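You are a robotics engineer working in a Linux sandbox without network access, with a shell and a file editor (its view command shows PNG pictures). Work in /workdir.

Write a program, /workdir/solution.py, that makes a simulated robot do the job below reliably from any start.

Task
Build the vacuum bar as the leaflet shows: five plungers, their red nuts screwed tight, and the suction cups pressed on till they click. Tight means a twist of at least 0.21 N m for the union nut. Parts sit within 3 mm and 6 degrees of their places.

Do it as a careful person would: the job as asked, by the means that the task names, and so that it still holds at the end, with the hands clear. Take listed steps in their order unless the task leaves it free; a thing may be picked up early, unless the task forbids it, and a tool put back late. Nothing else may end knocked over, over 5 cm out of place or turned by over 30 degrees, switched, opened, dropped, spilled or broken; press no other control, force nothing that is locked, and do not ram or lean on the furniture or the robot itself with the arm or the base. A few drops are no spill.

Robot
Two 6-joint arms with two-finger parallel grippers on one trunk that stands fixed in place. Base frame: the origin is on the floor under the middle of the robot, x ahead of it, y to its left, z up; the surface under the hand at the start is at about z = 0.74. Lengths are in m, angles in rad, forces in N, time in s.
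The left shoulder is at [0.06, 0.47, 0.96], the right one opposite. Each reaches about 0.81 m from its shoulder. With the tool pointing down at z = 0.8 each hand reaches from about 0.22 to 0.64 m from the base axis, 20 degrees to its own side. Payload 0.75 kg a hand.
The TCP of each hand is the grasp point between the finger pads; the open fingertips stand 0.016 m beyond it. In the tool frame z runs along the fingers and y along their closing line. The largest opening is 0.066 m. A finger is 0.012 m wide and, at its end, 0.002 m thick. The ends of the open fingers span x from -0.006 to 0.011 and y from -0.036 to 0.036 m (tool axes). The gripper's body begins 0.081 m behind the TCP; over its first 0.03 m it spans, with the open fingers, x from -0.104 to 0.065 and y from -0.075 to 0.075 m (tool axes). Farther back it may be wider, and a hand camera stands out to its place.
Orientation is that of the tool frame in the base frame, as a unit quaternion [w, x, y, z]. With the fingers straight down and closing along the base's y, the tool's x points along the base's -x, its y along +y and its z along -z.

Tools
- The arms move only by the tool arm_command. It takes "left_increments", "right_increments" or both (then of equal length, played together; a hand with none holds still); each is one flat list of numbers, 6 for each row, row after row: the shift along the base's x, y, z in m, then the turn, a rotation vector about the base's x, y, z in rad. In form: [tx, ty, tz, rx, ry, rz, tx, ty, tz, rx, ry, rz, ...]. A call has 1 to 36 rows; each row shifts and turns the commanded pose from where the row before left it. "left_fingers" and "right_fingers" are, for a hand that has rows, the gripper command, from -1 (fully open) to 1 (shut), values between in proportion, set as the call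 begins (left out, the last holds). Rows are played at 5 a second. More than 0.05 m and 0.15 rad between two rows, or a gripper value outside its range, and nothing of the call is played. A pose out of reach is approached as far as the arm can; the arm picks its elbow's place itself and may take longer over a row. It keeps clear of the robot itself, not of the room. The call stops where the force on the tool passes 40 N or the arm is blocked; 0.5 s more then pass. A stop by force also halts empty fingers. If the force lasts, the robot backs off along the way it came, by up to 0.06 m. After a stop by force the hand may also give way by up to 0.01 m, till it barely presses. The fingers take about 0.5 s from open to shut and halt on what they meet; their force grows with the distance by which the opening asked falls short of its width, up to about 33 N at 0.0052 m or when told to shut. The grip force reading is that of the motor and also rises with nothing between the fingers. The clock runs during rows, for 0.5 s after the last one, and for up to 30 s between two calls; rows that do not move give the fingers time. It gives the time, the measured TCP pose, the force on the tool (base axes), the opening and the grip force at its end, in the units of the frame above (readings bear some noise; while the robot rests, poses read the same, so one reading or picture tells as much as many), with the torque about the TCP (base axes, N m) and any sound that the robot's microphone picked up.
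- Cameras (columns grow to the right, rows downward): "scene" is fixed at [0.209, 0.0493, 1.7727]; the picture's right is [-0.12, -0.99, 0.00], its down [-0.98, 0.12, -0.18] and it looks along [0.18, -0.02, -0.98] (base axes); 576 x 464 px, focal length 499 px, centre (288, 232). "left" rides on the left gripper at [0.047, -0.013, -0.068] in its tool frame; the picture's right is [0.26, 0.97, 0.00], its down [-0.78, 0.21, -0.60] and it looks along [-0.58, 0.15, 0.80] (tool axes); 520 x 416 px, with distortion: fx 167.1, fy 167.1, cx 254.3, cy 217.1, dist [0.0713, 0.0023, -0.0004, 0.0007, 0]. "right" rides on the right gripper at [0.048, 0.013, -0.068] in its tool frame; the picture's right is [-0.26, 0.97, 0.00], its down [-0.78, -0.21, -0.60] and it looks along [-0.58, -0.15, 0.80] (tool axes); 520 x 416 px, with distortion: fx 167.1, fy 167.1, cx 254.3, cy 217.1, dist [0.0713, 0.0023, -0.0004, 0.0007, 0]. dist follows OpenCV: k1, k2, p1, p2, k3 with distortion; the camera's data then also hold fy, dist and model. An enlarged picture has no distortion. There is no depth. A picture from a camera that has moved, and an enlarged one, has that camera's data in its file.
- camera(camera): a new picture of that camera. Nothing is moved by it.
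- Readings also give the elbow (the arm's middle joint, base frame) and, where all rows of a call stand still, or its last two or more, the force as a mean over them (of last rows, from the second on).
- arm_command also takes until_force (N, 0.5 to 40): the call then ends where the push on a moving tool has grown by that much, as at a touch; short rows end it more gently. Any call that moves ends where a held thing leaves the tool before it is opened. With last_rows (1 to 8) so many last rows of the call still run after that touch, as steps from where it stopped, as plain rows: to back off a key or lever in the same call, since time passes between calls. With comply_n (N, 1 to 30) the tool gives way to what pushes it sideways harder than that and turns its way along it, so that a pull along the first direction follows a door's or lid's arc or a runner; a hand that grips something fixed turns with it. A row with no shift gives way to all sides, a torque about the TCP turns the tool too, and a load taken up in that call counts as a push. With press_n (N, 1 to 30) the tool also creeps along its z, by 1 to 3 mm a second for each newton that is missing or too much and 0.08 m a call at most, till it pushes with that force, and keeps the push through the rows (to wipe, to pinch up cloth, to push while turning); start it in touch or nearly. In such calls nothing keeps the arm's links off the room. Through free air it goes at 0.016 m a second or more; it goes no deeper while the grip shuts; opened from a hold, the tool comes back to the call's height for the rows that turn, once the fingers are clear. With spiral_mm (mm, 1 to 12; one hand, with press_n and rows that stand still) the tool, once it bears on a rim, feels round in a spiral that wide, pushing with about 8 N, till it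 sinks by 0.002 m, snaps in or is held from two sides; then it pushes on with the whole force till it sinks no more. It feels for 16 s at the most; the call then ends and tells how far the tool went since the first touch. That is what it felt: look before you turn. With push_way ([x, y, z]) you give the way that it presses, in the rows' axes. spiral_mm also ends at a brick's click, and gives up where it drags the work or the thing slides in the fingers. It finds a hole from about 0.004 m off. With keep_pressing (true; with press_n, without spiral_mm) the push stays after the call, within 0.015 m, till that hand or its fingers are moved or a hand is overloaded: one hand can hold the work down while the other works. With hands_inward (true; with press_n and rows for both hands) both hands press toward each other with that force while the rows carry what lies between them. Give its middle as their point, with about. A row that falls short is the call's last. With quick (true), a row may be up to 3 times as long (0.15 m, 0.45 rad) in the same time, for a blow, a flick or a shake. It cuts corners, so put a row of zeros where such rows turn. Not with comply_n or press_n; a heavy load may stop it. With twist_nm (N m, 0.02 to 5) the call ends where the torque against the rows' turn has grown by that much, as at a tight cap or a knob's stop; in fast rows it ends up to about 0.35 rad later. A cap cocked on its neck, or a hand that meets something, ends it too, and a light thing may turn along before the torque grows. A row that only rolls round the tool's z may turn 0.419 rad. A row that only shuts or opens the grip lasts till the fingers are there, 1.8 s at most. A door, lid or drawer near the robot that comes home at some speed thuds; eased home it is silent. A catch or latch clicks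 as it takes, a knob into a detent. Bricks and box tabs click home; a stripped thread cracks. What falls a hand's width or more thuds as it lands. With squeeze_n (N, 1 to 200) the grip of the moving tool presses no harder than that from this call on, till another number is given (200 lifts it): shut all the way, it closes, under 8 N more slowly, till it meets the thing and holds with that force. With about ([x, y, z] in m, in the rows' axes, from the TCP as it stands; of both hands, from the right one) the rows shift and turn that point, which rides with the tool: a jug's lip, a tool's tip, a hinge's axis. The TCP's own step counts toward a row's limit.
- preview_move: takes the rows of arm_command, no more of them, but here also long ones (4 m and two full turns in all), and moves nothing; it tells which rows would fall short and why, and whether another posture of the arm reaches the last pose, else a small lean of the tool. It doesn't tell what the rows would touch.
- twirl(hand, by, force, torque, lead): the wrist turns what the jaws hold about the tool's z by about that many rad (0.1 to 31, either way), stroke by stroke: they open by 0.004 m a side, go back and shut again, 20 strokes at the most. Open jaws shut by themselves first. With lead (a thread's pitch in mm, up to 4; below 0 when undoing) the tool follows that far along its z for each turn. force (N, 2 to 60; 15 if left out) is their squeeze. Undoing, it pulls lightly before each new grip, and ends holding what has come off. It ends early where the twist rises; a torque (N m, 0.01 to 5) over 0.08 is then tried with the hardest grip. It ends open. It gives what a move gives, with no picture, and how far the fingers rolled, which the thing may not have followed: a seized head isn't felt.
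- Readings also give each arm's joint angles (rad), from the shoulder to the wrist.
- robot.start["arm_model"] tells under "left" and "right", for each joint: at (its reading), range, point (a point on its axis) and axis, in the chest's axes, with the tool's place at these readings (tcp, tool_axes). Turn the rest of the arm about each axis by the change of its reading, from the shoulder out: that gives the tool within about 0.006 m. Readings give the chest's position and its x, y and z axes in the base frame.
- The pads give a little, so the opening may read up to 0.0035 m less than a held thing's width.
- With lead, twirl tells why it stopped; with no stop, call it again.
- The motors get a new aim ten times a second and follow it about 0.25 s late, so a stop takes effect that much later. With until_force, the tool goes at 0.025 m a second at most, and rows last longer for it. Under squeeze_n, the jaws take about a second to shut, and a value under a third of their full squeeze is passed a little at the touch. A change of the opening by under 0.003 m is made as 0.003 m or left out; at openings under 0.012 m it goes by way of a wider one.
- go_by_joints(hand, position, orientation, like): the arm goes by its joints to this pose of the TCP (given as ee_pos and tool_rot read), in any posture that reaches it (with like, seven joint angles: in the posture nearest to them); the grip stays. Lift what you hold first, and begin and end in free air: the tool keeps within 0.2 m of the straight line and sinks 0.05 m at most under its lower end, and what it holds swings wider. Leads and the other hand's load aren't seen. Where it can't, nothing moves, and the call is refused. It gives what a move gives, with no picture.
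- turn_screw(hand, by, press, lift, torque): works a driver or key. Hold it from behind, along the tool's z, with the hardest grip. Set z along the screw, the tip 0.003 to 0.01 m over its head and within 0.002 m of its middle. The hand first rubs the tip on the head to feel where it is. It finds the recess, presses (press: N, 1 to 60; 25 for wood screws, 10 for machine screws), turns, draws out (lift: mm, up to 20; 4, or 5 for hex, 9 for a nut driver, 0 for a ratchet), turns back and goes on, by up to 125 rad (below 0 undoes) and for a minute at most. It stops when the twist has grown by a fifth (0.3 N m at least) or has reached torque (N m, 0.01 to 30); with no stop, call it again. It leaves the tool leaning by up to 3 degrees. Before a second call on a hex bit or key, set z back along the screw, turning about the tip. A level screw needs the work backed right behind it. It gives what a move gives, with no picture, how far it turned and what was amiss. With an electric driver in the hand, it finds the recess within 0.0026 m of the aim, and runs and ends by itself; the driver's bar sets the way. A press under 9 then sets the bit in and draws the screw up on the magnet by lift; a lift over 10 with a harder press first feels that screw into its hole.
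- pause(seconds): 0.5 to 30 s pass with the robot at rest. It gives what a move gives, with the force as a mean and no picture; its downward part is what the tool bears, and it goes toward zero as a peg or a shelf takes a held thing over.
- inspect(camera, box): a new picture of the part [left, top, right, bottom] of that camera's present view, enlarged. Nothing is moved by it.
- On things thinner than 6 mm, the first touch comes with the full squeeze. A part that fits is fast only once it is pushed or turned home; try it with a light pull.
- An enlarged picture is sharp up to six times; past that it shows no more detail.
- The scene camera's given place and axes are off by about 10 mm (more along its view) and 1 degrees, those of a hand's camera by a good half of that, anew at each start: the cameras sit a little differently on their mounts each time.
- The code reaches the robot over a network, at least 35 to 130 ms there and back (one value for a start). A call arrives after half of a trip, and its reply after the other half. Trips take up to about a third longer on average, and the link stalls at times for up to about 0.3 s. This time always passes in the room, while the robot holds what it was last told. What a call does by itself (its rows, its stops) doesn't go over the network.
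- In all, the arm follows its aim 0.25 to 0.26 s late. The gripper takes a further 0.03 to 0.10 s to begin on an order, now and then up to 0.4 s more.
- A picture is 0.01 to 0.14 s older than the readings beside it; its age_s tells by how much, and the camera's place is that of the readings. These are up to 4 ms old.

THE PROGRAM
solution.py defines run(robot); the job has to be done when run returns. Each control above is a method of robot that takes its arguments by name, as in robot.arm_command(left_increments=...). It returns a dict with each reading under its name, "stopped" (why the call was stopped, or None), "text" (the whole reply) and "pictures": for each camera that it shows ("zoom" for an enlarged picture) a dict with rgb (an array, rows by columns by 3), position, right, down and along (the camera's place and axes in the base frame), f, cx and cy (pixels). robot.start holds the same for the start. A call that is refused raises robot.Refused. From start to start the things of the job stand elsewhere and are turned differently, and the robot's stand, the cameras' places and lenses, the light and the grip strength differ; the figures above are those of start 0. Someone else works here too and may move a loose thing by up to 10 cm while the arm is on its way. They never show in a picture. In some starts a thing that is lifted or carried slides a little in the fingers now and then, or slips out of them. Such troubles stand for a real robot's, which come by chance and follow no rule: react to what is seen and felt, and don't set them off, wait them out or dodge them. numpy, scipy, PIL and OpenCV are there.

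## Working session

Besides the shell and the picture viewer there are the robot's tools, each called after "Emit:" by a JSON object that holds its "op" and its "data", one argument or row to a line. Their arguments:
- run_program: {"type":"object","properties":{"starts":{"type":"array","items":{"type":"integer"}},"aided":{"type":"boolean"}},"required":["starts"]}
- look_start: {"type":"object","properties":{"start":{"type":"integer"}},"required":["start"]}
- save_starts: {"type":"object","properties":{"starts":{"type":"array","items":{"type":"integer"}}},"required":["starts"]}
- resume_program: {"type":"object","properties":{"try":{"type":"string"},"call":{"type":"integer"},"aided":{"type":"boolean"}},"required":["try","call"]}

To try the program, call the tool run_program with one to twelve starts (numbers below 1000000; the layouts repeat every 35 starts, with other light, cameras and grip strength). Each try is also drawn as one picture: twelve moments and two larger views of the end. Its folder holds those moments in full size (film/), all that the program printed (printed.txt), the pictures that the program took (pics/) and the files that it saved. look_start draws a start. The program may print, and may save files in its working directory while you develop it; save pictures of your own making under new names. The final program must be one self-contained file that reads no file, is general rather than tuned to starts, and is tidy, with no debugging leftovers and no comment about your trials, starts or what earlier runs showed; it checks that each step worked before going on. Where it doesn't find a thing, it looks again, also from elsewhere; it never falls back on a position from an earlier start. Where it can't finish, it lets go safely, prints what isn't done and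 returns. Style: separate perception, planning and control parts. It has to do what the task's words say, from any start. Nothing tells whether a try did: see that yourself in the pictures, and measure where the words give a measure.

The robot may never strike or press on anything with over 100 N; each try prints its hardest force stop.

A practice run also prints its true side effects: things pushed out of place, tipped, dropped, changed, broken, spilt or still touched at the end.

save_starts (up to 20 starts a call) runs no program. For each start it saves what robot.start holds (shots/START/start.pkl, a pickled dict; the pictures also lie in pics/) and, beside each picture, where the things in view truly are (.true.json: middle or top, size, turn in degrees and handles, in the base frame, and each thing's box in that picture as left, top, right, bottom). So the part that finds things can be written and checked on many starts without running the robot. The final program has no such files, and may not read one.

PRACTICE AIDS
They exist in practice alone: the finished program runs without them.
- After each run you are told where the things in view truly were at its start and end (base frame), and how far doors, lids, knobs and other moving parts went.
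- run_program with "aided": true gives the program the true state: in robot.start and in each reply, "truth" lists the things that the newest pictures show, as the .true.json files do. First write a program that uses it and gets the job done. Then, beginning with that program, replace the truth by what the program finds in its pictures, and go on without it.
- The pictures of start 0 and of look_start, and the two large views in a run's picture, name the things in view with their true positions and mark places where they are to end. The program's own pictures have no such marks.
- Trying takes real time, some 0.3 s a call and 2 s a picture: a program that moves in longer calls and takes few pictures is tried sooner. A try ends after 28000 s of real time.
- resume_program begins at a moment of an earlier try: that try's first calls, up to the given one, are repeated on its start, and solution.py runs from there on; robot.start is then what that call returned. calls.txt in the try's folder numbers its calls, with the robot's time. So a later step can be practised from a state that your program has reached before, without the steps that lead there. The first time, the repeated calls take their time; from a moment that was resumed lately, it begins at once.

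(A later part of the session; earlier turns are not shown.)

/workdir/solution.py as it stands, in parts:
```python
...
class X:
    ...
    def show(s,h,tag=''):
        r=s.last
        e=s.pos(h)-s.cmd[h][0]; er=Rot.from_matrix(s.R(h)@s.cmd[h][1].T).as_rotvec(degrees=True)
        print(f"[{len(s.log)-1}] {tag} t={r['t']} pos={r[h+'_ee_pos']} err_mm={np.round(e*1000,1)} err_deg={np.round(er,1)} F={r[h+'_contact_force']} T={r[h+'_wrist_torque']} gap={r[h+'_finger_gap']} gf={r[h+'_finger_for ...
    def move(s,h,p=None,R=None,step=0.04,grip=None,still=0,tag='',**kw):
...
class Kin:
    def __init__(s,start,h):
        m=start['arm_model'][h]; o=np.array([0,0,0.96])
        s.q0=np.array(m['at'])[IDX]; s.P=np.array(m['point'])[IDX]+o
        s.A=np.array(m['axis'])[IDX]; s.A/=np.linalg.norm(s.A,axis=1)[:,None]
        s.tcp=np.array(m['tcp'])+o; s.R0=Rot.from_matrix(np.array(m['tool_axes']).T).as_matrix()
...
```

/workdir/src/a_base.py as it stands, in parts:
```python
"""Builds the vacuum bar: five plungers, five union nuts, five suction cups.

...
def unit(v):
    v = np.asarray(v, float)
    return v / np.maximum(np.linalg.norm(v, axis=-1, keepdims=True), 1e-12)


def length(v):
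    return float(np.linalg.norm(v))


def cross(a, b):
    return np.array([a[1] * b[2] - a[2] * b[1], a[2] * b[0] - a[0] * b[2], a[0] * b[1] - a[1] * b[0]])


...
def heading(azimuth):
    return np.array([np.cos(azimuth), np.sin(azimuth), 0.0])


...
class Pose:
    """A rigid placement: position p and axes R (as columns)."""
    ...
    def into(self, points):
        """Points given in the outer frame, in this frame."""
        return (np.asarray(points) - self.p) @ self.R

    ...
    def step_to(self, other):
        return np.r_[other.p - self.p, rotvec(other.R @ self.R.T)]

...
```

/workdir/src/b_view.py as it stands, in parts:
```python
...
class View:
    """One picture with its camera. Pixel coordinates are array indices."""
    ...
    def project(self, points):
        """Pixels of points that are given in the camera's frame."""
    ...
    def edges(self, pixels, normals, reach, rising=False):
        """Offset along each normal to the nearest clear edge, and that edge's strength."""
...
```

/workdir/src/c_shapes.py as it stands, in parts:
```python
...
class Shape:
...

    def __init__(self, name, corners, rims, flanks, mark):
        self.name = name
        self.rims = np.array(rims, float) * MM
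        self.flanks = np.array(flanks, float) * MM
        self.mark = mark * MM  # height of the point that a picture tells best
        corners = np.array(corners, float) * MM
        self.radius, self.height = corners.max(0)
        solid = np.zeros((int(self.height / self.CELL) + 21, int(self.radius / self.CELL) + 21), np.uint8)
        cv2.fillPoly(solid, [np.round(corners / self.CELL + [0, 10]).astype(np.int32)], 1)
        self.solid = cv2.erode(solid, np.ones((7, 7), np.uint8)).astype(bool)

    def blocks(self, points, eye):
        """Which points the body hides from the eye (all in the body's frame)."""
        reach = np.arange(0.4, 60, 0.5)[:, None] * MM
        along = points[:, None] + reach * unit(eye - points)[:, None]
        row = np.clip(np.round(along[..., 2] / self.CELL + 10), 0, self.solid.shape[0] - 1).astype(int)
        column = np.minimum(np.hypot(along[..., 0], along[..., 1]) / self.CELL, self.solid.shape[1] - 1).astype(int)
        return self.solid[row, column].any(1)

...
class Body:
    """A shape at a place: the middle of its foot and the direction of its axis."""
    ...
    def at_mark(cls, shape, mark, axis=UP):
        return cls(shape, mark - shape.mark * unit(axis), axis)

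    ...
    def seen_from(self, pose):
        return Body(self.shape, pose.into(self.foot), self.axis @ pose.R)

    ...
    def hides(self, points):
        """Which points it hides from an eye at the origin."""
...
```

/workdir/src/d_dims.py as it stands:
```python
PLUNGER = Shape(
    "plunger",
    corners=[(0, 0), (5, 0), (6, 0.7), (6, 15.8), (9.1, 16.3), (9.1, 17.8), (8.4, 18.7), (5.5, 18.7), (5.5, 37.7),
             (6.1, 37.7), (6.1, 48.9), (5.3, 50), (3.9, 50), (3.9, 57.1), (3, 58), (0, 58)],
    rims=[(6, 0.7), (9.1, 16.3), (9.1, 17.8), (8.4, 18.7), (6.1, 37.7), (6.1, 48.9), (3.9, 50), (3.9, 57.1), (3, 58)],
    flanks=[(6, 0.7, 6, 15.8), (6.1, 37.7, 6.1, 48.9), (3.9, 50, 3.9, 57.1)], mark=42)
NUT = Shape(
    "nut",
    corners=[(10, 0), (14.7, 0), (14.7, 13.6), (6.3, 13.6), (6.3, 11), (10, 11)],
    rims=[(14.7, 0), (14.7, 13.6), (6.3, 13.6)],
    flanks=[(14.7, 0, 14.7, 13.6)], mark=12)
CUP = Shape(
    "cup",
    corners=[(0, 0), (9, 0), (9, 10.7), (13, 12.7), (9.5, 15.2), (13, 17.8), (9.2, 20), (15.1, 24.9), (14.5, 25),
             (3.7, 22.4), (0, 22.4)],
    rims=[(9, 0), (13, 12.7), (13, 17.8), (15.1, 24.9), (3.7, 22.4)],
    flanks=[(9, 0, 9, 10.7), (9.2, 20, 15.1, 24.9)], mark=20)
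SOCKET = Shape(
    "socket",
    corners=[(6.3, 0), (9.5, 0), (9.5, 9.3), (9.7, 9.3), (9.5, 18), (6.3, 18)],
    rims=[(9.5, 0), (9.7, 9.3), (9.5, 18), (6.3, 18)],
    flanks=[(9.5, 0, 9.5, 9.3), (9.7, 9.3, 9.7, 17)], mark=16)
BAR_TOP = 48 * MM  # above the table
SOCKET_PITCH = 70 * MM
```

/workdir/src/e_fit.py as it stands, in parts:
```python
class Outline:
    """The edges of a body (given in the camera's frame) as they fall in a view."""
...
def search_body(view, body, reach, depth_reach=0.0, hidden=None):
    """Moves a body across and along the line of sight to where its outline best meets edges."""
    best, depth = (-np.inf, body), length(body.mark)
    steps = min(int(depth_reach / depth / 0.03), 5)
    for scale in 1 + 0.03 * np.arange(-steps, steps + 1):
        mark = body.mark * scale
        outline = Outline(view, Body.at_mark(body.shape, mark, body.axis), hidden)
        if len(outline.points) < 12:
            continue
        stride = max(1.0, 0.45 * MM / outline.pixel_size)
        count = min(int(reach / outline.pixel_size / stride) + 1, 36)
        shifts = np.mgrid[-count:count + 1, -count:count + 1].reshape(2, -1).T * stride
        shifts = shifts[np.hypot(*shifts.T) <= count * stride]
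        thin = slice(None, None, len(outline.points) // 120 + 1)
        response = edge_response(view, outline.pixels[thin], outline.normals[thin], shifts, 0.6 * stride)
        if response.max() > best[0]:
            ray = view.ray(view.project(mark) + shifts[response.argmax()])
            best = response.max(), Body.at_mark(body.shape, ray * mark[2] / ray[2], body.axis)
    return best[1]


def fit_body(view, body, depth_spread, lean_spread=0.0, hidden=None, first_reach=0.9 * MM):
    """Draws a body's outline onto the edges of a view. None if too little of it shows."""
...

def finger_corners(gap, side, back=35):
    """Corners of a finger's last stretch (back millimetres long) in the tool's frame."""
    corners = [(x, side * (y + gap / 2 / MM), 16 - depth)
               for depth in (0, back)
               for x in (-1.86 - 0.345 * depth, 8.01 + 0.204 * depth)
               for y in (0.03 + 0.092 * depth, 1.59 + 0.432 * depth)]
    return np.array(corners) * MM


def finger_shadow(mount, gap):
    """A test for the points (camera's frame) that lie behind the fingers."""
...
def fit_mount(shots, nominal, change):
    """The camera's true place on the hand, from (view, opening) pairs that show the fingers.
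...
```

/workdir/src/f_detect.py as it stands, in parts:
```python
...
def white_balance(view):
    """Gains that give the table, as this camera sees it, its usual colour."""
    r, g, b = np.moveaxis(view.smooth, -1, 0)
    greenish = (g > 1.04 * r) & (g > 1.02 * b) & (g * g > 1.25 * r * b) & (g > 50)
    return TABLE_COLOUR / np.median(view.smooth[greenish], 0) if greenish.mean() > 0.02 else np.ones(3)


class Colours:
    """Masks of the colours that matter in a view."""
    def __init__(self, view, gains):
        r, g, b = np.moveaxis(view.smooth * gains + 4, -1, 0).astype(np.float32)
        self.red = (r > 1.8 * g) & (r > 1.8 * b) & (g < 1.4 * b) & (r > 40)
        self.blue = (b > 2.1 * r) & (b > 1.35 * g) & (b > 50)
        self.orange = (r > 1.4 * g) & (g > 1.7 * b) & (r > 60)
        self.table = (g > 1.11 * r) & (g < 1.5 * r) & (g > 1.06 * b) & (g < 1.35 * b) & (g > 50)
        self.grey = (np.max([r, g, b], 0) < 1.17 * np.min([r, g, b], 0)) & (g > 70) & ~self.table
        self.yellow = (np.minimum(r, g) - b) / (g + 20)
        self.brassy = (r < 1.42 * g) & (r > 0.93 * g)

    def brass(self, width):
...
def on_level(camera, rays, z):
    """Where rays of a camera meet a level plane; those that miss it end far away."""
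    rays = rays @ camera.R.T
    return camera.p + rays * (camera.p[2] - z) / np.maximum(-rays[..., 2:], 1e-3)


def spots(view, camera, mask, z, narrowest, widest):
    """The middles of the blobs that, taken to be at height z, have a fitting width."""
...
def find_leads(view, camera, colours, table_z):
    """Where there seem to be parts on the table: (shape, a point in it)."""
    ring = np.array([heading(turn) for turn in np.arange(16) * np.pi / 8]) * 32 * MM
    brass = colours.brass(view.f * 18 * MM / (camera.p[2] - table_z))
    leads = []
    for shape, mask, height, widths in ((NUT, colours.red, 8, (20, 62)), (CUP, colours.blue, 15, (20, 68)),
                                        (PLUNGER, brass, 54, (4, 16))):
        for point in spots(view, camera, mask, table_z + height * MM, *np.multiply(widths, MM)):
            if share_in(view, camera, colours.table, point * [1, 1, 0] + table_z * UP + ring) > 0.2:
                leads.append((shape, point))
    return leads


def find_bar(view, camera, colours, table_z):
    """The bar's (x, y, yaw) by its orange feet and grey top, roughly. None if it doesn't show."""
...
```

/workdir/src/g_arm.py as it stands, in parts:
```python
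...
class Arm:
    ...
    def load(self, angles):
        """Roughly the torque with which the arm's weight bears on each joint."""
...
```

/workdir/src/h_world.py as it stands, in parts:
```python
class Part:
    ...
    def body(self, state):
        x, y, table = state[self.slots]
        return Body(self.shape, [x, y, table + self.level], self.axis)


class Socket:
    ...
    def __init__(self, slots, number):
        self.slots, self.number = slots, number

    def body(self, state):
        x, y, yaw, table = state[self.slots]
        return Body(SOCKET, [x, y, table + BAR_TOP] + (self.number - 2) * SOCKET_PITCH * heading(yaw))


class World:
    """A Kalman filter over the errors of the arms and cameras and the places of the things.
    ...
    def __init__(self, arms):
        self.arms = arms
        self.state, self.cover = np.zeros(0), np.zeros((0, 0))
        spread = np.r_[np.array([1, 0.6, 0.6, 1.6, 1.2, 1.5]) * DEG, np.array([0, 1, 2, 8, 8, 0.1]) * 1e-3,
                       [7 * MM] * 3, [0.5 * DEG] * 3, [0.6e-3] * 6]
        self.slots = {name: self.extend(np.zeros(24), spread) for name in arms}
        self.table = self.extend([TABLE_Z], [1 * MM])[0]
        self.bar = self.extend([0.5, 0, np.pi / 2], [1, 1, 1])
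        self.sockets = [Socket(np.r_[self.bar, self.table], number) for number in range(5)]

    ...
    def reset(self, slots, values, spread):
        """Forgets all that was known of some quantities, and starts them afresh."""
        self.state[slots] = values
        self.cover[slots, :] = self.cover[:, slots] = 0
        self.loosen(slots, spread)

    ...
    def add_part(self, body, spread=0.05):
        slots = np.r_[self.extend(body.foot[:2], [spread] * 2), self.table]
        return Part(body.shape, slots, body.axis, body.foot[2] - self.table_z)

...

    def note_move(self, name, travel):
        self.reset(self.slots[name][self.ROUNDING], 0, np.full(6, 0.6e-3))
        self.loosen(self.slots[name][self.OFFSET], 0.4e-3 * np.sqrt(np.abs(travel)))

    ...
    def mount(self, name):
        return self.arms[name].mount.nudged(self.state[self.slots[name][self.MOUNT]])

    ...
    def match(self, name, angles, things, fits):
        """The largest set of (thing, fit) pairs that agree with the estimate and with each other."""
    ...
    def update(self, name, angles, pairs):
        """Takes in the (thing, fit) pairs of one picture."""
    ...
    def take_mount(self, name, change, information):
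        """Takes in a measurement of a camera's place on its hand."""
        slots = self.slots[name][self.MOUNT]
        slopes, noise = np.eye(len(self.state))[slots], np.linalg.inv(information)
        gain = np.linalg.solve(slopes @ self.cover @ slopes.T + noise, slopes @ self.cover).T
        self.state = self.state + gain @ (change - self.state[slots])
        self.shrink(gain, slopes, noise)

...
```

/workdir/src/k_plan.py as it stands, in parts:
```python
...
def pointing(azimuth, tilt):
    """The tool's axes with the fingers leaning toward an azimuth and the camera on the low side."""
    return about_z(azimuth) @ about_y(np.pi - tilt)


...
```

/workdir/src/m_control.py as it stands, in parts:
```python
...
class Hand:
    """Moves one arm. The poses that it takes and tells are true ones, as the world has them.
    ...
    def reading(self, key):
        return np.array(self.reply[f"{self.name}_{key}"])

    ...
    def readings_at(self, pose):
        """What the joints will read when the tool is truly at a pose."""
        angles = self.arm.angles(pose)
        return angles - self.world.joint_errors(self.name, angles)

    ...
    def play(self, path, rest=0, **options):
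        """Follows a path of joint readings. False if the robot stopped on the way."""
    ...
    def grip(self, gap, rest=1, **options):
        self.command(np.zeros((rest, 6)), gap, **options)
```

View /workdir/tmp/a.png

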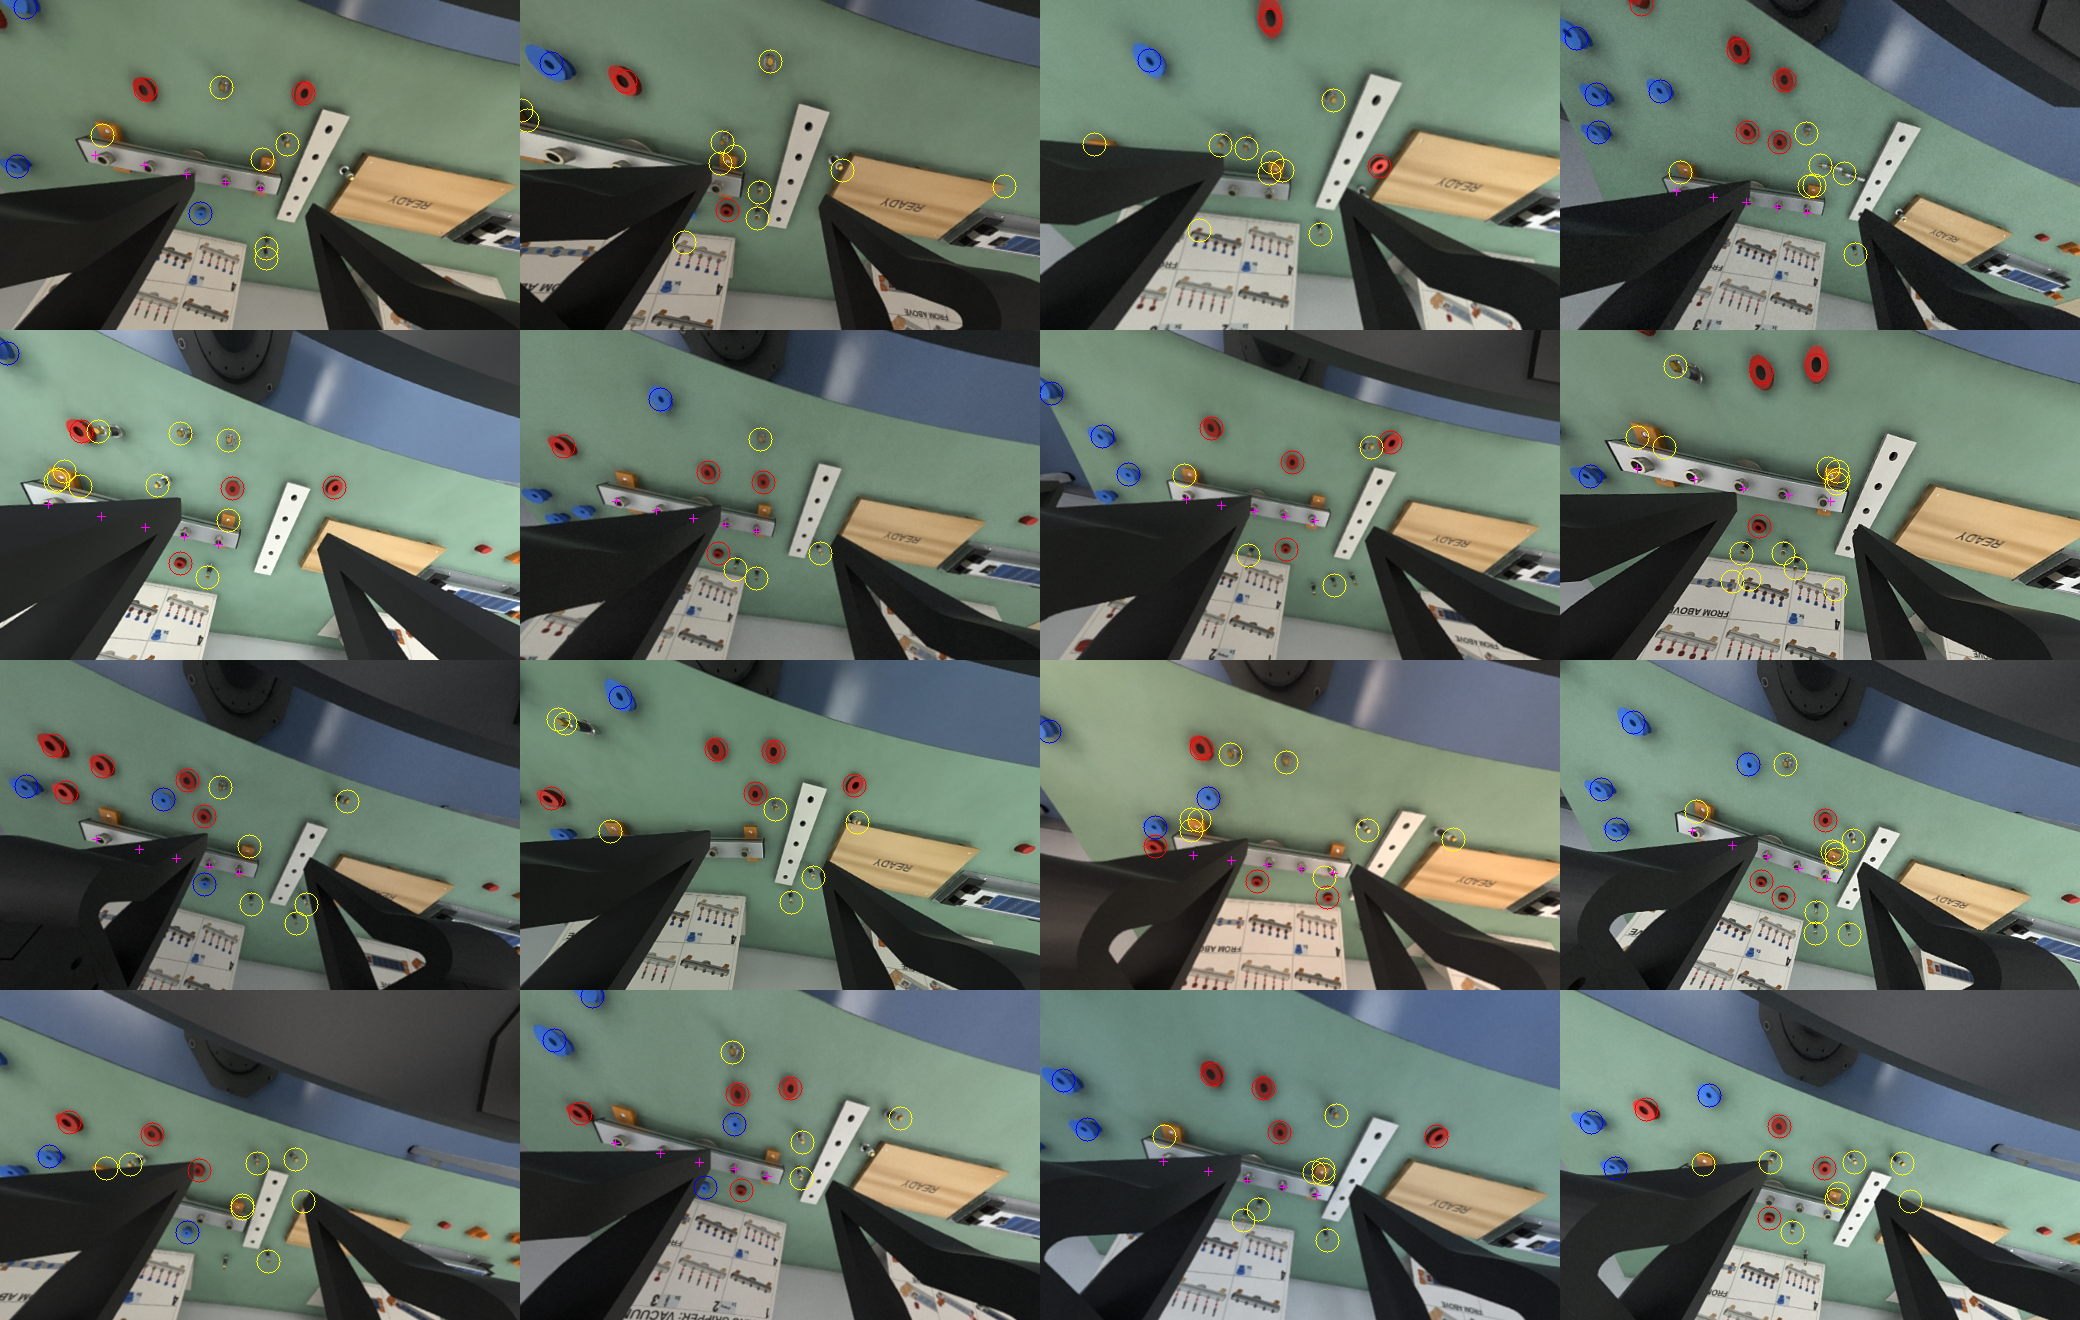

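```bash
cd /workdir && python3 - <<'E'
s=open('src/f_detect.py').read()
s=s.replace('''        self.brassy = (r < 1.42 * g) & (r > 0.93 * g)
''','''        by_orange = cv2.dilate(cv2.erode(np.uint8(self.orange), np.ones((3, 3))), np.ones((9, 9))) > 0
        self.brassy = (r < 1.42 * g) & (r > 0.93 * g) & ~by_orange
''')
s=s.replace('''    for shape, mask, height, widths in ((NUT, colours.red, 8, (20, 62)), (CUP, colours.blue, 15, (20, 68)),
                                        (PLUNGER, brass, 54, (4, 16))):
        for point in spots(view, camera, mask, table_z + height * MM, *np.multiply(widths, MM)):''','''    for shape, mask, widths in ((NUT, colours.red, (20, 62)), (CUP, colours.blue, (20, 68)), (PLUNGER, brass, (4, 16))):
        for point in spots(view, camera, mask, table_z + shape.spot, *np.multiply(widths, MM)):''')
s+='''def resting(shape, camera, point, table_z, poses):
    """The bodies, one for each (axis, level) pose, whose coloured spot a camera would see at a point."""
    ray = unit(camera.into(point))
    return [Body(shape, on_level(camera, ray, table_z + level + shape.spot * axis[2]) - shape.spot * axis, axis)
            for axis, level in poses]


'''
open('src/f_detect.py','w').write(s)

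s=open('src/c_shapes.py').read()
s=s.replace('''    def __init__(self, name, corners, rims, flanks, mark):''','''    def __init__(self, name, corners, rims, flanks, mark, spot=0, lying=None):''')
s=s.replace('''        corners = np.array(corners, float) * MM
''','''        self.spot = spot * MM  # height of the middle of its coloured part
        self.lying = lying  # on its side: the axis's angle from upright (degrees), the level of its foot
        corners = np.array(corners, float) * MM
''')
s=s.replace('''    def blocks(self''','''    def on_side(self, azimuth):
        """The axis, and the level of the foot above the table, when it lies toward an azimuth."""
        tilt, level = self.lying
        return np.sin(tilt * DEG) * heading(azimuth) + np.cos(tilt * DEG) * UP, level * MM

    def blocks(self''')
open('src/c_shapes.py','w').write(s)
s=open('src/d_dims.py').read()
s=s.replace("mark=42)","mark=42, spot=54, lying=(95.6, 10.7))").replace("mark=12)","mark=12, spot=7, lying=(90, 14.7))").replace("mark=20)","mark=20, spot=15, lying=(78, 9.5))")
s=s.replace("SOCKET_PITCH = 70","SOCKET_PITCH = 71")
open('src/d_dims.py','w').write(s)

s=open('src/e_fit.py').read()
s=s.replace('''    """Moves a body across and along the line of sight to where its outline best meets edges."""
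    best, depth = (-np.inf, body), length(body.mark)''','''    """Moves a body across and along the line of sight to where its outline best meets edges.

    Returns how well it does so, and the body.
    """
    best, depth = (-np.inf, body), length(body.mark)''').replace("    return best[1]\n\n\ndef fit_body","    return best\n\n\ndef fit_body")
s=s.replace('''def finger_corners''','''def locate(view, guesses, reach, depth_spread, lean_spread=0.0, hidden=None):
    """The best fit that grows from any of some guesses, or None."""
    found = sorted((search_body(view, guess, reach, depth_spread, hidden) for guess in guesses), key=lambda f: -f[0])
    fits = [fit_body(view, body, depth_spread, lean_spread, hidden) for _, body in found[:3]]
    return max((fit for fit in fits if fit), key=lambda fit: fit.score, default=None)


def finger_corners''',1)
open('src/e_fit.py','w').write(s)

s=open('src/h_world.py').read()
s=s.replace('''        self.slots, self.number = slots, number
''','''        self.slots, self.number = slots, number
        self.stack = []  # (shape, level above the bar) of what has been fitted to it
''')
s=s.replace('''        self.sockets = [''','''        self.bar_known = False
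        self.loose = []
        self.sockets = [''')
s=s.replace('''    def note_move''','''    def stack(self, socket):
        """The bodies that have been fitted to a socket."""
        foot = self.body(socket).foot
        return [Body(shape, foot + level * UP) for shape, level in socket.stack]

    def bodies(self):
        """All round things: the loose parts, the sockets and what is on them."""
        fixed = [body for socket in self.sockets for body in [self.body(socket)] + self.stack(socket)]
        return [self.body(part) for part in self.loose] + fixed * self.bar_known

    def note_move''')
open('src/h_world.py','w').write(s)
E
cat > src/i_eye.py <<'E'
class Eye:
    """Looks through one hand's camera, and tells the world what it sees."""
    GOOD = 0.45  # the score from which a fit is believed

    def __init__(self, robot, world, hand):
        self.robot, self.world, self.hand = robot, world, hand
        self.lens = hand.arm.wide_view
        self.gains = white_balance(self.lens)

    def wide(self):
        return View(self.robot.camera(camera=self.hand.name)["pictures"][self.hand.name])

    def zoom(self, points, margin):
        """An enlarged picture of some points (camera's frame) and a margin round them."""
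        points = np.asarray(points)
        pixels = self.lens.project(np.vstack([points + margin * way for way in (X, Y, -X, -Y)]))
        low, high, size = pixels.min(0), pixels.max(0), self.lens.size
        half = size / 2 * np.clip(np.max((high - low) / size), 1 / 6, 0.7)
        middle = np.clip((low + high) / 2, half, size - half)
        box = [int(round(value)) for value in np.r_[middle - half, middle + half]]
        return View(self.robot.inspect(camera=self.hand.name, box=box)["pictures"]["zoom"])

    def screen(self, bodies=()):
        """A test for the points behind the fingers or some bodies (all in the camera's frame)."""
        fingers = finger_shadow(self.world.mount(self.hand.name), self.hand.gap)
        return lambda points: np.any([fingers(points)] + [body.hides(points) for body in bodies], axis=0)

    def believable(self, fit, share=0.5):
        return fit is not None and fit.score > self.GOOD and fit.share > share

    def tell(self, pairs):
        self.world.update(self.hand.name, self.hand.angles, pairs)

    def calibrate(self):
        """Measures the camera's place on the hand by the fingers, at two openings."""
        shots, nominal = [], self.hand.arm.mount
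        for gap in (20 * MM, MAX_GAP):
            self.hand.grip(gap, rest=3)
            tips = nominal.into(np.vstack([finger_corners(self.hand.gap, side, back=20) for side in (-1, 1)]))
            shots += [(self.wide(), self.hand.gap), (self.zoom(tips, 14 * MM), self.hand.gap)]
        score, change, information = max((fit_mount(shots, nominal, np.r_[0, 0, depth, 0, 0, 0])
                                          for depth in (-12 * MM, 0, 12 * MM)), key=lambda fit: fit[0])
        if score > 0.5:
            self.world.take_mount(self.hand.name, change, information / 4)
        return score > 0.5

    def sight_bar(self, view):
        """Finds the bar in a wide view and measures its sockets."""
        world, camera = self.world, self.hand.camera
        rough = find_bar(view, camera, Colours(view, self.gains), world.table_z)
        if rough is None:
            return False
        state = world.state.copy()
        state[world.bar] = rough
        fits = [locate(view, [socket.body(state).seen_from(camera)], 14 * MM, 5 * MM, hidden=self.screen())
                for socket in world.sockets]
        pairs = [pair for pair in zip(world.sockets, fits) if self.believable(pair[1], 0.7)]
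        if len(pairs) < 2:
            return False
        if not world.bar_known:
            world.reset(world.bar, rough, [0.05, 0.05, 0.2])
        world.bar_known = True
        self.tell(world.match(self.hand.name, self.hand.angles, *map(list, zip(*pairs))))
        return True

    def scan(self, view):
        """Measures the known things in a wide view, and takes a closer look at any new ones."""
        world, camera, hidden = self.world, self.hand.camera, self.screen()
        leads = find_leads(view, camera, Colours(view, self.gains), world.table_z)
        guesses = [resting(shape, camera, point, world.table_z, [(UP, 0)])[0]
                   for shape, point in leads if shape is not PLUNGER]
        guesses += [world.body(socket) for socket in world.sockets if world.bar_known and not socket.stack]
        fits = [locate(view, [guess.seen_from(camera)], (12 if guess.shape is SOCKET else 4) * MM, 5 * MM,
                       hidden=hidden) for guess in guesses]
        fits = [fit for fit in fits if self.believable(fit, 0.8)]
        self.tell(world.match(self.hand.name, self.hand.angles, world.loose + world.sockets, fits))
        for fit in fits:
            if fit.body.shape is not SOCKET and not self.explained(fit.body.shape, fit.body.point(fit.body.shape.spot)):
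                self.adopt(fit)
        for shape, point in leads:
            if not self.explained(shape, camera.into(point)):
                self.examine(shape, camera.into(point))

    def explained(self, shape, point):
        """Whether a spot of colour (camera's frame) belongs to a known thing."""
        camera = self.hand.camera
        known = [camera.into(body.point(shape.spot)) for body in self.world.bodies() if body.shape is shape]
        return any(length(cross(unit(point), other)) < 0.018 for other in known)

    def examine(self, shape, point):
        """Enlarges a spot of colour (camera's frame), and adopts the part if it is one, however it lies."""
        camera, table_z = self.hand.camera, self.world.table_z
        view, hidden = self.zoom([point], 55 * MM if shape is PLUNGER else 32 * MM), self.screen()
        ends = [(UP, 0)] + [(-UP, shape.height)] * (shape is not PLUNGER)
        sides = [shape.on_side(azimuth) for azimuth in np.arange(0, 360, 10) * DEG]
        fits = []
        for poses, lean in ((ends, 0.0), (sides, 3 * DEG)):
            guesses = [body.seen_from(camera) for body in resting(shape, camera, camera.out(point), table_z, poses)]
            fits.append(locate(view, guesses, 4 * MM, 4 * MM, lean, hidden))
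        fits = [fit for fit in fits if self.believable(fit)]
        if fits:
            self.adopt(max(fits, key=lambda fit: fit.score))

    def adopt(self, fit):
        """Enters a part that lies on the table into the world."""
        shape, camera = fit.body.shape, self.hand.camera
        axis = camera.R @ fit.body.axis
        if abs(axis[2]) > 0.7:
            axis, level = (UP, 0) if axis[2] > 0 else (-UP, shape.height)
        else:
            axis, level = shape.on_side(np.arctan2(axis[1], axis[0]))
        mark = on_level(camera, fit.body.mark, self.world.table_z + level + shape.mark * axis[2])
        part = self.world.add_part(Body.at_mark(shape, mark, axis))
        self.tell([(part, fit)])
        self.world.loose.append(part)


E
cat > harness.py <<'E'
# ---------------- development harness ----------------
import pickle, time, traceback, os, sys
np.set_printoptions(precision=1, suppress=True, linewidth=220, formatter={'float': lambda v: '%.1f' % v})
_LOG = open('out.txt', 'w')
CALLS = [0]
def log(*a):
    _LOG.write('[%d] ' % CALLS[0] + ' '.join(('%.2f' % v if isinstance(v, float) else str(v)) for v in a) + '\n'); _LOG.flush()
class Spy:
    def __init__(s, robot):
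        s.robot = robot; s.start = robot.start; s.Refused = robot.Refused; s.f = open('log.pkl', 'wb'); s.truth = robot.start.get('truth')
        pickle.dump(('start', {}, robot.start), s.f)
    def __getattr__(s, name):
        if name.startswith('__'): raise AttributeError(name)
        def call(**kw):
            r = getattr(s.robot, name)(**kw); CALLS[0] += 1
            q = dict(r); q['pictures'] = {c: {k: v for k, v in p.items() if k != 'rgb'} for c, p in r.get('pictures', {}).items()}
            pickle.dump((name, kw, q), s.f); s.f.flush()
            if r.get('truth'): s.truth = r['truth']
            return r
        return call
def overlay(view, bodies, hidden=None, size=300, text=''):
    px = [Outline(view, b, hidden).pixels for b in bodies]; A = np.vstack(px)
    if not len(A): return
    c = (A.min(0) + A.max(0)) / 2; r = (A.max(0) - A.min(0)).max() * 0.65 + 8
    s = size / 2 / r; M = np.array([[-s, 0, size / 2 + s * c[0]], [0, -s, size / 2 + s * c[1]]])
    im = cv2.warpAffine((255 * (view.rgb[..., ::-1] / 255.) ** 0.75).astype(np.uint8), M, (size, size), flags=cv2.INTER_CUBIC)
    for p in -A * s + M[:, 2]: cv2.circle(im, tuple(np.round(p * 16).astype(int)), 10, (255, 0, 255), -1, cv2.LINE_AA, 4)
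    cv2.putText(im, text, (2, 12), 0, 0.42, (0, 255, 255), 1, cv2.LINE_AA)
    return im
_locate = locate
_N = [0]
def locate(view, guesses, reach, depth_spread, lean_spread=0.0, hidden=None, **kw):
    fit = _locate(view, guesses, reach, depth_spread, lean_spread, hidden, **kw)
    if fit is not None and view.f > 200:
        _N[0] += 1
        im = overlay(view, [fit.body], hidden, text='%d %s %.2f %.2f' % (CALLS[0], fit.body.shape.name, fit.score, fit.share))
        if im is not None: cv2.imwrite('fit_%04d_%04d.jpg' % (CALLS[0], _N[0]), im)
    return fit
def show(hand, tag='', goal=None):
    r = hand.reply; P = hand.pose
    e = '' if goal is None else 'miss %s %s' % (P.step_to(goal)[:3] * 1000, P.step_to(goal)[3:] / DEG)
    log(tag, hand.name[0], 'p', P.p * 1000, e, 'F', hand.reading('contact_force'), 'Tz %.2f' % (hand.reading('wrist_torque') @ P.R[:, 2]), 'gap %.1f' % (hand.gap * 1000), 'gf', r[hand.name + '_finger_force'], r['stopped'] or '', *[k + '=' + str(v) for k, v in r.items() if not k.startswith(('left_', 'right_', 'chest', 'pictures', 'text', 'stopped', 'truth', 'left joints', 'right joints', 'arm_model'))])
class _Keep(pickle.Pickler):
    def persistent_id(s, o):
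        if isinstance(o, Spy): return 'robot'
        if isinstance(o, Shape): return o.name
    def reducer_override(s, o):
        if isinstance(o, type) and globals().get(o.__name__) is o and o.__module__ == __name__: return (eval, ('__import__("builtins").SOL[%r]' % o.__name__,))
        return NotImplemented
def checkpoint(obj, tag):
    with open('state_%d.pkl' % CALLS[0], 'wb') as f: _Keep(f).dump((CALLS[0], obj))
    log('CHECKPOINT', tag)
def restore(path, robot):
    import builtins; builtins.SOL = globals()
    u = pickle.Unpickler(open(path, 'rb'))
    class U(pickle.Unpickler):
        def persistent_load(s, k): return robot if k == 'robot' else {x.name: x for x in (PLUNGER, NUT, CUP, SOCKET)}[k]
    CALLS[0], obj = U(open(path, 'rb')).load()
    return obj
E
cat > build.sh <<'E'
#!/bin/sh
# build.sh -> final program;  build.sh exp.py -> program + harness + experiment
cd /workdir
if [ -n "$1" ]; then cat src/[a-z]_*.py harness.py "$@" > solution.py; else cat src/[a-z]_*.py > solution.py; fi
python3 -m py_compile solution.py && wc -l solution.py
E
chmod +x build.sh
cat > x1.py <<'E'
def view_pose(side, x, y, azimuth, tilt, distance=0.3):
    R = pointing(side * azimuth * DEG, tilt * DEG)
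    return Pose(np.array([x, side * y, TABLE_Z]) - distance * R[:, 2], R)
def go(hand, pose):
    hand.play([hand.readings_at(pose)], rest=2)
def setup(robot):
    world = World({name: Arm(robot.start, name) for name in HANDS})
    hands = {name: Hand(robot, world, name) for name in HANDS}
    eyes = {name: Eye(robot, world, hands[name]) for name in HANDS}
    return world, hands, eyes
def park(hand):
    side = 1 if hand.name == 'left' else -1
    go(hand, Pose([0.33, side * 0.5, 1.05], pointing(0, 0.2)))
def survey(world, hands, eyes):
    park(hands['right'])
    for name, side in (('left', 1), ('right', -1)):
        hand, eye = hands[name], eyes[name]
        for k, spec in enumerate([(0.53, 0.1, 0, 25, 0.32), (0.36, 0.1, -30, 10, 0.25), (0.62, 0.12, -35, 30, 0.27), (0.6, 0.33, -60, 25, 0.25), (0.38, 0.35, 30, 10, 0.25)]):
            goal = view_pose(side, *spec); go(hand, goal); show(hand, 'view', goal)
            if k == 0: log('calib', eye.calibrate(), world.state[world.slots[name][12:15]] * 1000)
            view = eye.wide()
            if k == 0 or not world.bar_known: log('bar', eye.sight_bar(view), world.state[world.bar] * [1000, 1000, 1 / DEG])
            t = time.process_time(); eye.scan(view)
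            log('scan', ''.join(p.shape.name[0] for p in world.loose), 'cpu', time.process_time() - t, 'off', world.state[world.slots[name][:6]] / DEG, 'table', world.table_z * 1000)
        park(hand)
def report(world, truth):
    names = {'spring plunger': PLUNGER, 'union nut': NUT, 'suction cup': CUP}
    for p in world.loose:
        b = world.body(p); c = b.point(b.shape.height / 2)
        T = [np.array(t['centre']) for t in truth if names.get(t['name']) is p.shape]
        log(p.shape.name, c * 1000, b.axis, min((c - t for t in T), key=length) * 1000 if T else '')
    log('bar', world.state[world.bar] * [1000, 1000, 1 / DEG], [(t['centre'], t['yaw']) for t in truth if t['name'] == 'vacuum bar'])
def run(robot):
    robot = Spy(robot)
    world, hands, eyes = setup(robot)
    survey(world, hands, eyes)
    report(world, robot.start['truth'])
    checkpoint((world, hands, eyes), 'survey')
E
./build.sh x1.py
```

```text
1190 solution.py
```

Emit:
{"op": "run_program", "data": {
  "starts": [0,3,4,9],
  "aided": true
}}

```text
start 0: the program crashed; ended at 30 s after 37 calls; force stops 0; side effects: none; picture: runs/008_start0/film.png
truly, at the start (base frame, m): vacuum bar middle [0.444, 0.015, 0.773], turned -87.0 degrees; spring plunger middle [0.3, 0.062, 0.769], turned -174.0 degrees; spring plunger middle [0.621, 0.224, 0.769], turned -70.0 degrees; spring plunger middle [0.38, 0.322, 0.769], turned 131.0 degrees; spring plunger middle [0.669, 0.234, 0.769], turned 10.0 degrees; spring plunger middle [0.349, 0.181, 0.769], turned 105.0 degrees; union nut middle [0.28, 0.189, 0.747], turned 119.0 degrees; suction cup middle [0.535, -0.317, 0.752], turned 138.0 degrees; union nut middle [0.371, -0.33, 0.747], turned 79.0 degrees; suction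 cup middle [0.289, -0.184, 0.752], turned -104.0 degrees; union nut middle [0.34, -0.065, 0.747], turned 23.0 degrees; suction cup middle [0.574, -0.185, 0.752], turned 173.0 degrees; union nut middle [0.314, -0.236, 0.747], turned 9.0 degrees; suction cup middle [0.571, 0.03, 0.752], turned -174.0 degrees; union nut middle [0.276, -0.333, 0.747], turned -157.0 degrees; suction cup middle [0.551, -0.102, 0.752], turned 20.0 degrees
truly, at the end (base frame, m): vacuum bar middle [0.444, 0.015, 0.773], turned -87.0 degrees; spring plunger middle [0.3, 0.062, 0.769], turned -174.0 degrees; spring plunger middle [0.621, 0.224, 0.769], turned -70.0 degrees; spring plunger middle [0.38, 0.322, 0.769], turned 131.0 degrees; spring plunger middle [0.669, 0.234, 0.769], turned 10.0 degrees; spring plunger middle [0.349, 0.181, 0.769], turned 105.0 degrees; union nut middle [0.28, 0.189, 0.747], turned 119.0 degrees; suction cup middle [0.535, -0.317, 0.752], turned 138.0 degrees; union nut middle [0.371, -0.33, 0.747], turned 79.0 degrees; suction cup middle [0.289, -0.184, 0.752], turned -104.0 degrees; union nut middle [0.34, -0.065, 0.747], turned 23.0 degrees; suction cup middle [0.574, -0.185, 0.752], turned 173.0 degrees; union nut middle [0.314, -0.236, 0.747], turned 9.0 degrees; suction cup middle [0.571, 0.03, 0.752], turned -174.0 degrees; union nut middle [0.276, -0.333, 0.747], turned -157.0 degrees; suction cup middle [0.551, -0.102, 0.752], turned 20.0 degrees
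Traceback (most recent call last):
  File "solution.py", line 1188, in run
    survey(world, hands, eyes)
    ~~~~~~^^^^^^^^^^^^^^^^^^^^
  File "solution.py", line 1171, in survey
    goal = view_pose(side, *spec); go(hand, goal); show(hand, 'view', goal)
                                   ~~^^^^^^^^^^^^
  File "solution.py", line 1157, in go
    hand.play([hand.readings_at(pose)], rest=2)
    ~~~~~~~~~^^^^^^^^^^^^^^^^^^^^^^^^^^^^^^^^^^
  File "solution.py", line 1061, in play
    self.command([a.step_to(b) for a, b in zip(aims, aims[1:])], **options)
    ~~~~~~~~~~~~^^^^^^^^^^^^^^^^^^^^^^^^^^^^^^^^^^^^^^^^^^^^^^^^^^^^^^^^^^^
  File "solution.py", line 1039, in command
    self.take(self.robot.arm_command(**options))
              ~~~~~~~~~~~~~~~~~~~~~~^^^^^^^^^^^
  File "solution.py", line 1108, in call
    r = getattr(s.robot, name)(**kw); CALLS[0] += 1
Refused: row 11 steps farther than a row can; nothing moved

start 3: the program crashed; ended at 0 s after 1 calls; force stops 0; side effects: none; picture: runs/008_start3/film.png
truly, at the start (base frame, m): vacuum bar middle [0.548, 0.151, 0.773], turned 104.0 degrees; spring plunger middle [0.413, 0.305, 0.748], turned -13.0 degrees; spring plunger middle [0.451, 0.532, 0.769], turned 134.0 degrees; spring plunger middle [0.358, 0.225, 0.769], turned -55.0 degrees; spring plunger middle [0.62, 0.492, 0.769], turned -95.0 degrees; spring plunger middle [0.413, 0.368, 0.748], turned -146.0 degrees; union nut middle [0.407, 0.178, 0.747], turned -78.0 degrees; suction cup middle [0.537, -0.145, 0.752], turned -143.0 degrees; union nut middle [0.415, 0.112, 0.747], turned 58.0 degrees; suction cup middle [0.465, -0.124, 0.752], turned -109.0 degrees; union nut middle [0.307, -0.051, 0.747], turned -7.0 degrees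; suction cup middle [0.393, -0.129, 0.752], turned -9.0 degrees; union nut middle [0.303, 0.084, 0.747], turned -134.0 degrees; suction cup middle [0.41, -0.03, 0.752], turned -171.0 degrees; union nut middle [0.306, 0.16, 0.747], turned 79.0 degrees; suction cup middle [0.31, -0.127, 0.752], turned 0.0 degrees
truly, at the end (base frame, m): vacuum bar middle [0.548, 0.151, 0.773], turned 104.0 degrees; spring plunger middle [0.413, 0.305, 0.748], turned -13.0 degrees; spring plunger middle [0.451, 0.532, 0.769], turned 134.0 degrees; spring plunger middle [0.358, 0.225, 0.769], turned -55.0 degrees; spring plunger middle [0.62, 0.492, 0.769], turned -95.0 degrees; spring plunger middle [0.413, 0.368, 0.748], turned -146.0 degrees; union nut middle [0.407, 0.178, 0.747], turned -78.0 degrees; suction cup middle [0.537, -0.145, 0.752], turned -143.0 degrees; union nut middle [0.415, 0.112, 0.747], turned 58.0 degrees; suction cup middle [0.465, -0.124, 0.752], turned -109.0 degrees; union nut middle [0.307, -0.051, 0.747], turned -7.0 degrees; suction cup middle [0.393, -0.129, 0.752], turned -9.0 degrees; union nut middle [0.303, 0.084, 0.747], turned -134.0 degrees; suction cup middle [0.41, -0.03, 0.752], turned -171.0 degrees; union nut middle [0.306, 0.16, 0.747], turned 79.0 degrees; suction cup middle [0.31, -0.127, 0.752], turned 0.0 degrees
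Traceback (most recent call last):
  File "solution.py", line 1188, in run
    survey(world, hands, eyes)
    ~~~~~~^^^^^^^^^^^^^^^^^^^^
  File "solution.py", line 1167, in survey
    park(hands['right'])
    ~~~~^^^^^^^^^^^^^^^^
  File "solution.py", line 1165, in park
    go(hand, Pose([0.33, side * 0.5, 1.05], pointing(0, 0.2)))
    ~~^^^^^^^^^^^^^^^^^^^^^^^^^^^^^^^^^^^^^^^^^^^^^^^^^^^^^^^^
  File "solution.py", line 1157, in go
    hand.play([hand.readings_at(pose)], rest=2)
    ~~~~~~~~~^^^^^^^^^^^^^^^^^^^^^^^^^^^^^^^^^^
  File "solution.py", line 1061, in play
    self.command([a.step_to(b) for a, b in zip(aims, aims[1:])], **options)
    ~~~~~~~~~~~~^^^^^^^^^^^^^^^^^^^^^^^^^^^^^^^^^^^^^^^^^^^^^^^^^^^^^^^^^^^
  File "solution.py", line 1039, in command
    self.take(self.robot.arm_command(**options))
              ~~~~~~~~~~~~~~~~~~~~~~^^^^^^^^^^^
  File "solution.py", line 1108, in call
    r = getattr(s.robot, name)(**kw); CALLS[0] += 1
Refused: row 1 steps farther than a row can; nothing moved

start 4: the program crashed; ended at 29 s after 39 calls; force stops 0; side effects: none; picture: runs/008_start4/film.png
truly, at the start (base frame, m): vacuum bar middle [0.488, -0.022, 0.773], turned -90.0 degrees; spring plunger middle [0.406, -0.003, 0.769], turned 136.0 degrees; spring plunger middle [0.304, 0.105, 0.769], turned 0.0 degrees; spring plunger middle [0.318, 0.033, 0.769], turned -178.0 degrees; spring plunger middle [0.351, -0.075, 0.769], turned 41.0 degrees; spring plunger middle [0.608, 0.107, 0.769], turned 75.0 degrees; union nut middle [0.329, 0.328, 0.747], turned 59.0 degrees; suction cup middle [0.601, -0.16, 0.752], turned 6.0 degrees; union nut middle [0.618, 0.028, 0.747], turned 32.0 degrees; suction cup middle [0.309, -0.255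, 0.752], turned 72.0 degrees; union nut middle [0.595, -0.108, 0.747], turned -80.0 degrees; suction cup middle [0.551, -0.244, 0.752], turned -144.0 degrees; union nut middle [0.386, 0.123, 0.747], turned -48.0 degrees; suction cup middle [0.305, -0.193, 0.752], turned -157.0 degrees; union nut middle [0.37, -0.129, 0.747], turned -101.0 degrees; suction cup middle [0.465, -0.321, 0.752], turned 169.0 degrees
truly, at the end (base frame, m): vacuum bar middle [0.488, -0.022, 0.773], turned -90.0 degrees; spring plunger middle [0.406, -0.003, 0.769], turned 136.0 degrees; spring plunger middle [0.304, 0.105, 0.769], turned 0.0 degrees; spring plunger middle [0.318, 0.033, 0.769], turned -178.0 degrees; spring plunger middle [0.351, -0.075, 0.769], turned 41.0 degrees; spring plunger middle [0.608, 0.107, 0.769], turned 75.0 degrees; union nut middle [0.329, 0.328, 0.747], turned 59.0 degrees; suction cup middle [0.601, -0.16, 0.752], turned 6.0 degrees; union nut middle [0.618, 0.028, 0.747], turned 32.0 degrees; suction cup middle [0.309, -0.255, 0.752], turned 72.0 degrees; union nut middle [0.595, -0.108, 0.747], turned -80.0 degrees; suction cup middle [0.551, -0.244, 0.752], turned -144.0 degrees; union nut middle [0.386, 0.123, 0.747], turned -48.0 degrees; suction cup middle [0.305, -0.193, 0.752], turned -157.0 degrees; union nut middle [0.37, -0.129, 0.747], turned -101.0 degrees; suction cup middle [0.465, -0.321, 0.752], turned 169.0 degrees
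Traceback (most recent call last):
  File "solution.py", line 1188, in run
    survey(world, hands, eyes)
    ~~~~~~^^^^^^^^^^^^^^^^^^^^
  File "solution.py", line 1171, in survey
    goal = view_pose(side, *spec); go(hand, goal); show(hand, 'view', goal)
                                   ~~^^^^^^^^^^^^
  File "solution.py", line 1157, in go
    hand.play([hand.readings_at(pose)], rest=2)
    ~~~~~~~~~^^^^^^^^^^^^^^^^^^^^^^^^^^^^^^^^^^
  File "solution.py", line 1061, in play
    self.command([a.step_to(b) for a, b in zip(aims, aims[1:])], **options)
    ~~~~~~~~~~~~^^^^^^^^^^^^^^^^^^^^^^^^^^^^^^^^^^^^^^^^^^^^^^^^^^^^^^^^^^^
  File "solution.py", line 1039, in command
    self.take(self.robot.arm_command(**options))
              ~~~~~~~~~~~~~~~~~~~~~~^^^^^^^^^^^
  File "solution.py", line 1108, in call
    r = getattr(s.robot, name)(**kw); CALLS[0] += 1
Refused: row 11 steps farther than a row can; nothing moved

start 9: the program crashed; ended at 0 s after 1 calls; force stops 0; side effects: none; picture: runs/008_start9/film.png
truly, at the start (base frame, m): vacuum bar middle [0.529, 0.101, 0.773], turned 103.0 degrees; spring plunger middle [0.624, 0.384, 0.769], turned 72.0 degrees; spring plunger middle [0.36, -0.036, 0.769], turned -135.0 degrees; spring plunger middle [0.383, 0.452, 0.769], turned -130.0 degrees; spring plunger middle [0.393, 0.285, 0.769], turned -178.0 degrees; spring plunger middle [0.53, 0.413, 0.769], turned 153.0 degrees; union nut middle [0.384, 0.238, 0.747], turned -145.0 degrees; suction cup middle [0.572, -0.155, 0.752], turned 8.0 degrees; union nut middle [0.327, 0.431, 0.747], turned -30.0 degrees; suction cup middle [0.308, 0.025, 0.752], turned -131.0 degrees; union nut middle [0.31, 0.26, 0.747], turned -72.0 degrees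; suction cup middle [0.336, -0.129, 0.752], turned -14.0 degrees; union nut middle [0.332, 0.159, 0.747], turned -12.0 degrees; suction cup middle [0.323, -0.219, 0.752], turned 139.0 degrees; union nut middle [0.499, -0.152, 0.747], turned 160.0 degrees; suction cup middle [0.521, -0.223, 0.752], turned -53.0 degrees
truly, at the end (base frame, m): vacuum bar middle [0.529, 0.101, 0.773], turned 103.0 degrees; spring plunger middle [0.624, 0.384, 0.769], turned 72.0 degrees; spring plunger middle [0.36, -0.036, 0.769], turned -135.0 degrees; spring plunger middle [0.383, 0.452, 0.769], turned -130.0 degrees; spring plunger middle [0.393, 0.285, 0.769], turned -178.0 degrees; spring plunger middle [0.53, 0.413, 0.769], turned 153.0 degrees; union nut middle [0.384, 0.238, 0.747], turned -145.0 degrees; suction cup middle [0.572, -0.155, 0.752], turned 8.0 degrees; union nut middle [0.327, 0.431, 0.747], turned -30.0 degrees; suction cup middle [0.308, 0.025, 0.752], turned -131.0 degrees; union nut middle [0.31, 0.26, 0.747], turned -72.0 degrees; suction cup middle [0.336, -0.129, 0.752], turned -14.0 degrees; union nut middle [0.332, 0.159, 0.747], turned -12.0 degrees; suction cup middle [0.323, -0.219, 0.752], turned 139.0 degrees; union nut middle [0.499, -0.152, 0.747], turned 160.0 degrees; suction cup middle [0.521, -0.223, 0.752], turned -53.0 degrees
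Traceback (most recent call last):
  File "solution.py", line 1188, in run
    survey(world, hands, eyes)
    ~~~~~~^^^^^^^^^^^^^^^^^^^^
  File "solution.py", line 1167, in survey
    park(hands['right'])
    ~~~~^^^^^^^^^^^^^^^^
  File "solution.py", line 1165, in park
    go(hand, Pose([0.33, side * 0.5, 1.05], pointing(0, 0.2)))
    ~~^^^^^^^^^^^^^^^^^^^^^^^^^^^^^^^^^^^^^^^^^^^^^^^^^^^^^^^^
  File "solution.py", line 1157, in go
    hand.play([hand.readings_at(pose)], rest=2)
    ~~~~~~~~~^^^^^^^^^^^^^^^^^^^^^^^^^^^^^^^^^^
  File "solution.py", line 1061, in play
    self.command([a.step_to(b) for a, b in zip(aims, aims[1:])], **options)
    ~~~~~~~~~~~~^^^^^^^^^^^^^^^^^^^^^^^^^^^^^^^^^^^^^^^^^^^^^^^^^^^^^^^^^^^
  File "solution.py", line 1039, in command
    self.take(self.robot.arm_command(**options))
              ~~~~~~~~~~~~~~~~~~~~~~^^^^^^^^^^^
  File "solution.py", line 1108, in call
    r = getattr(s.robot, name)(**kw); CALLS[0] += 1
Refused: row 1 steps farther than a row can; nothing moved
```

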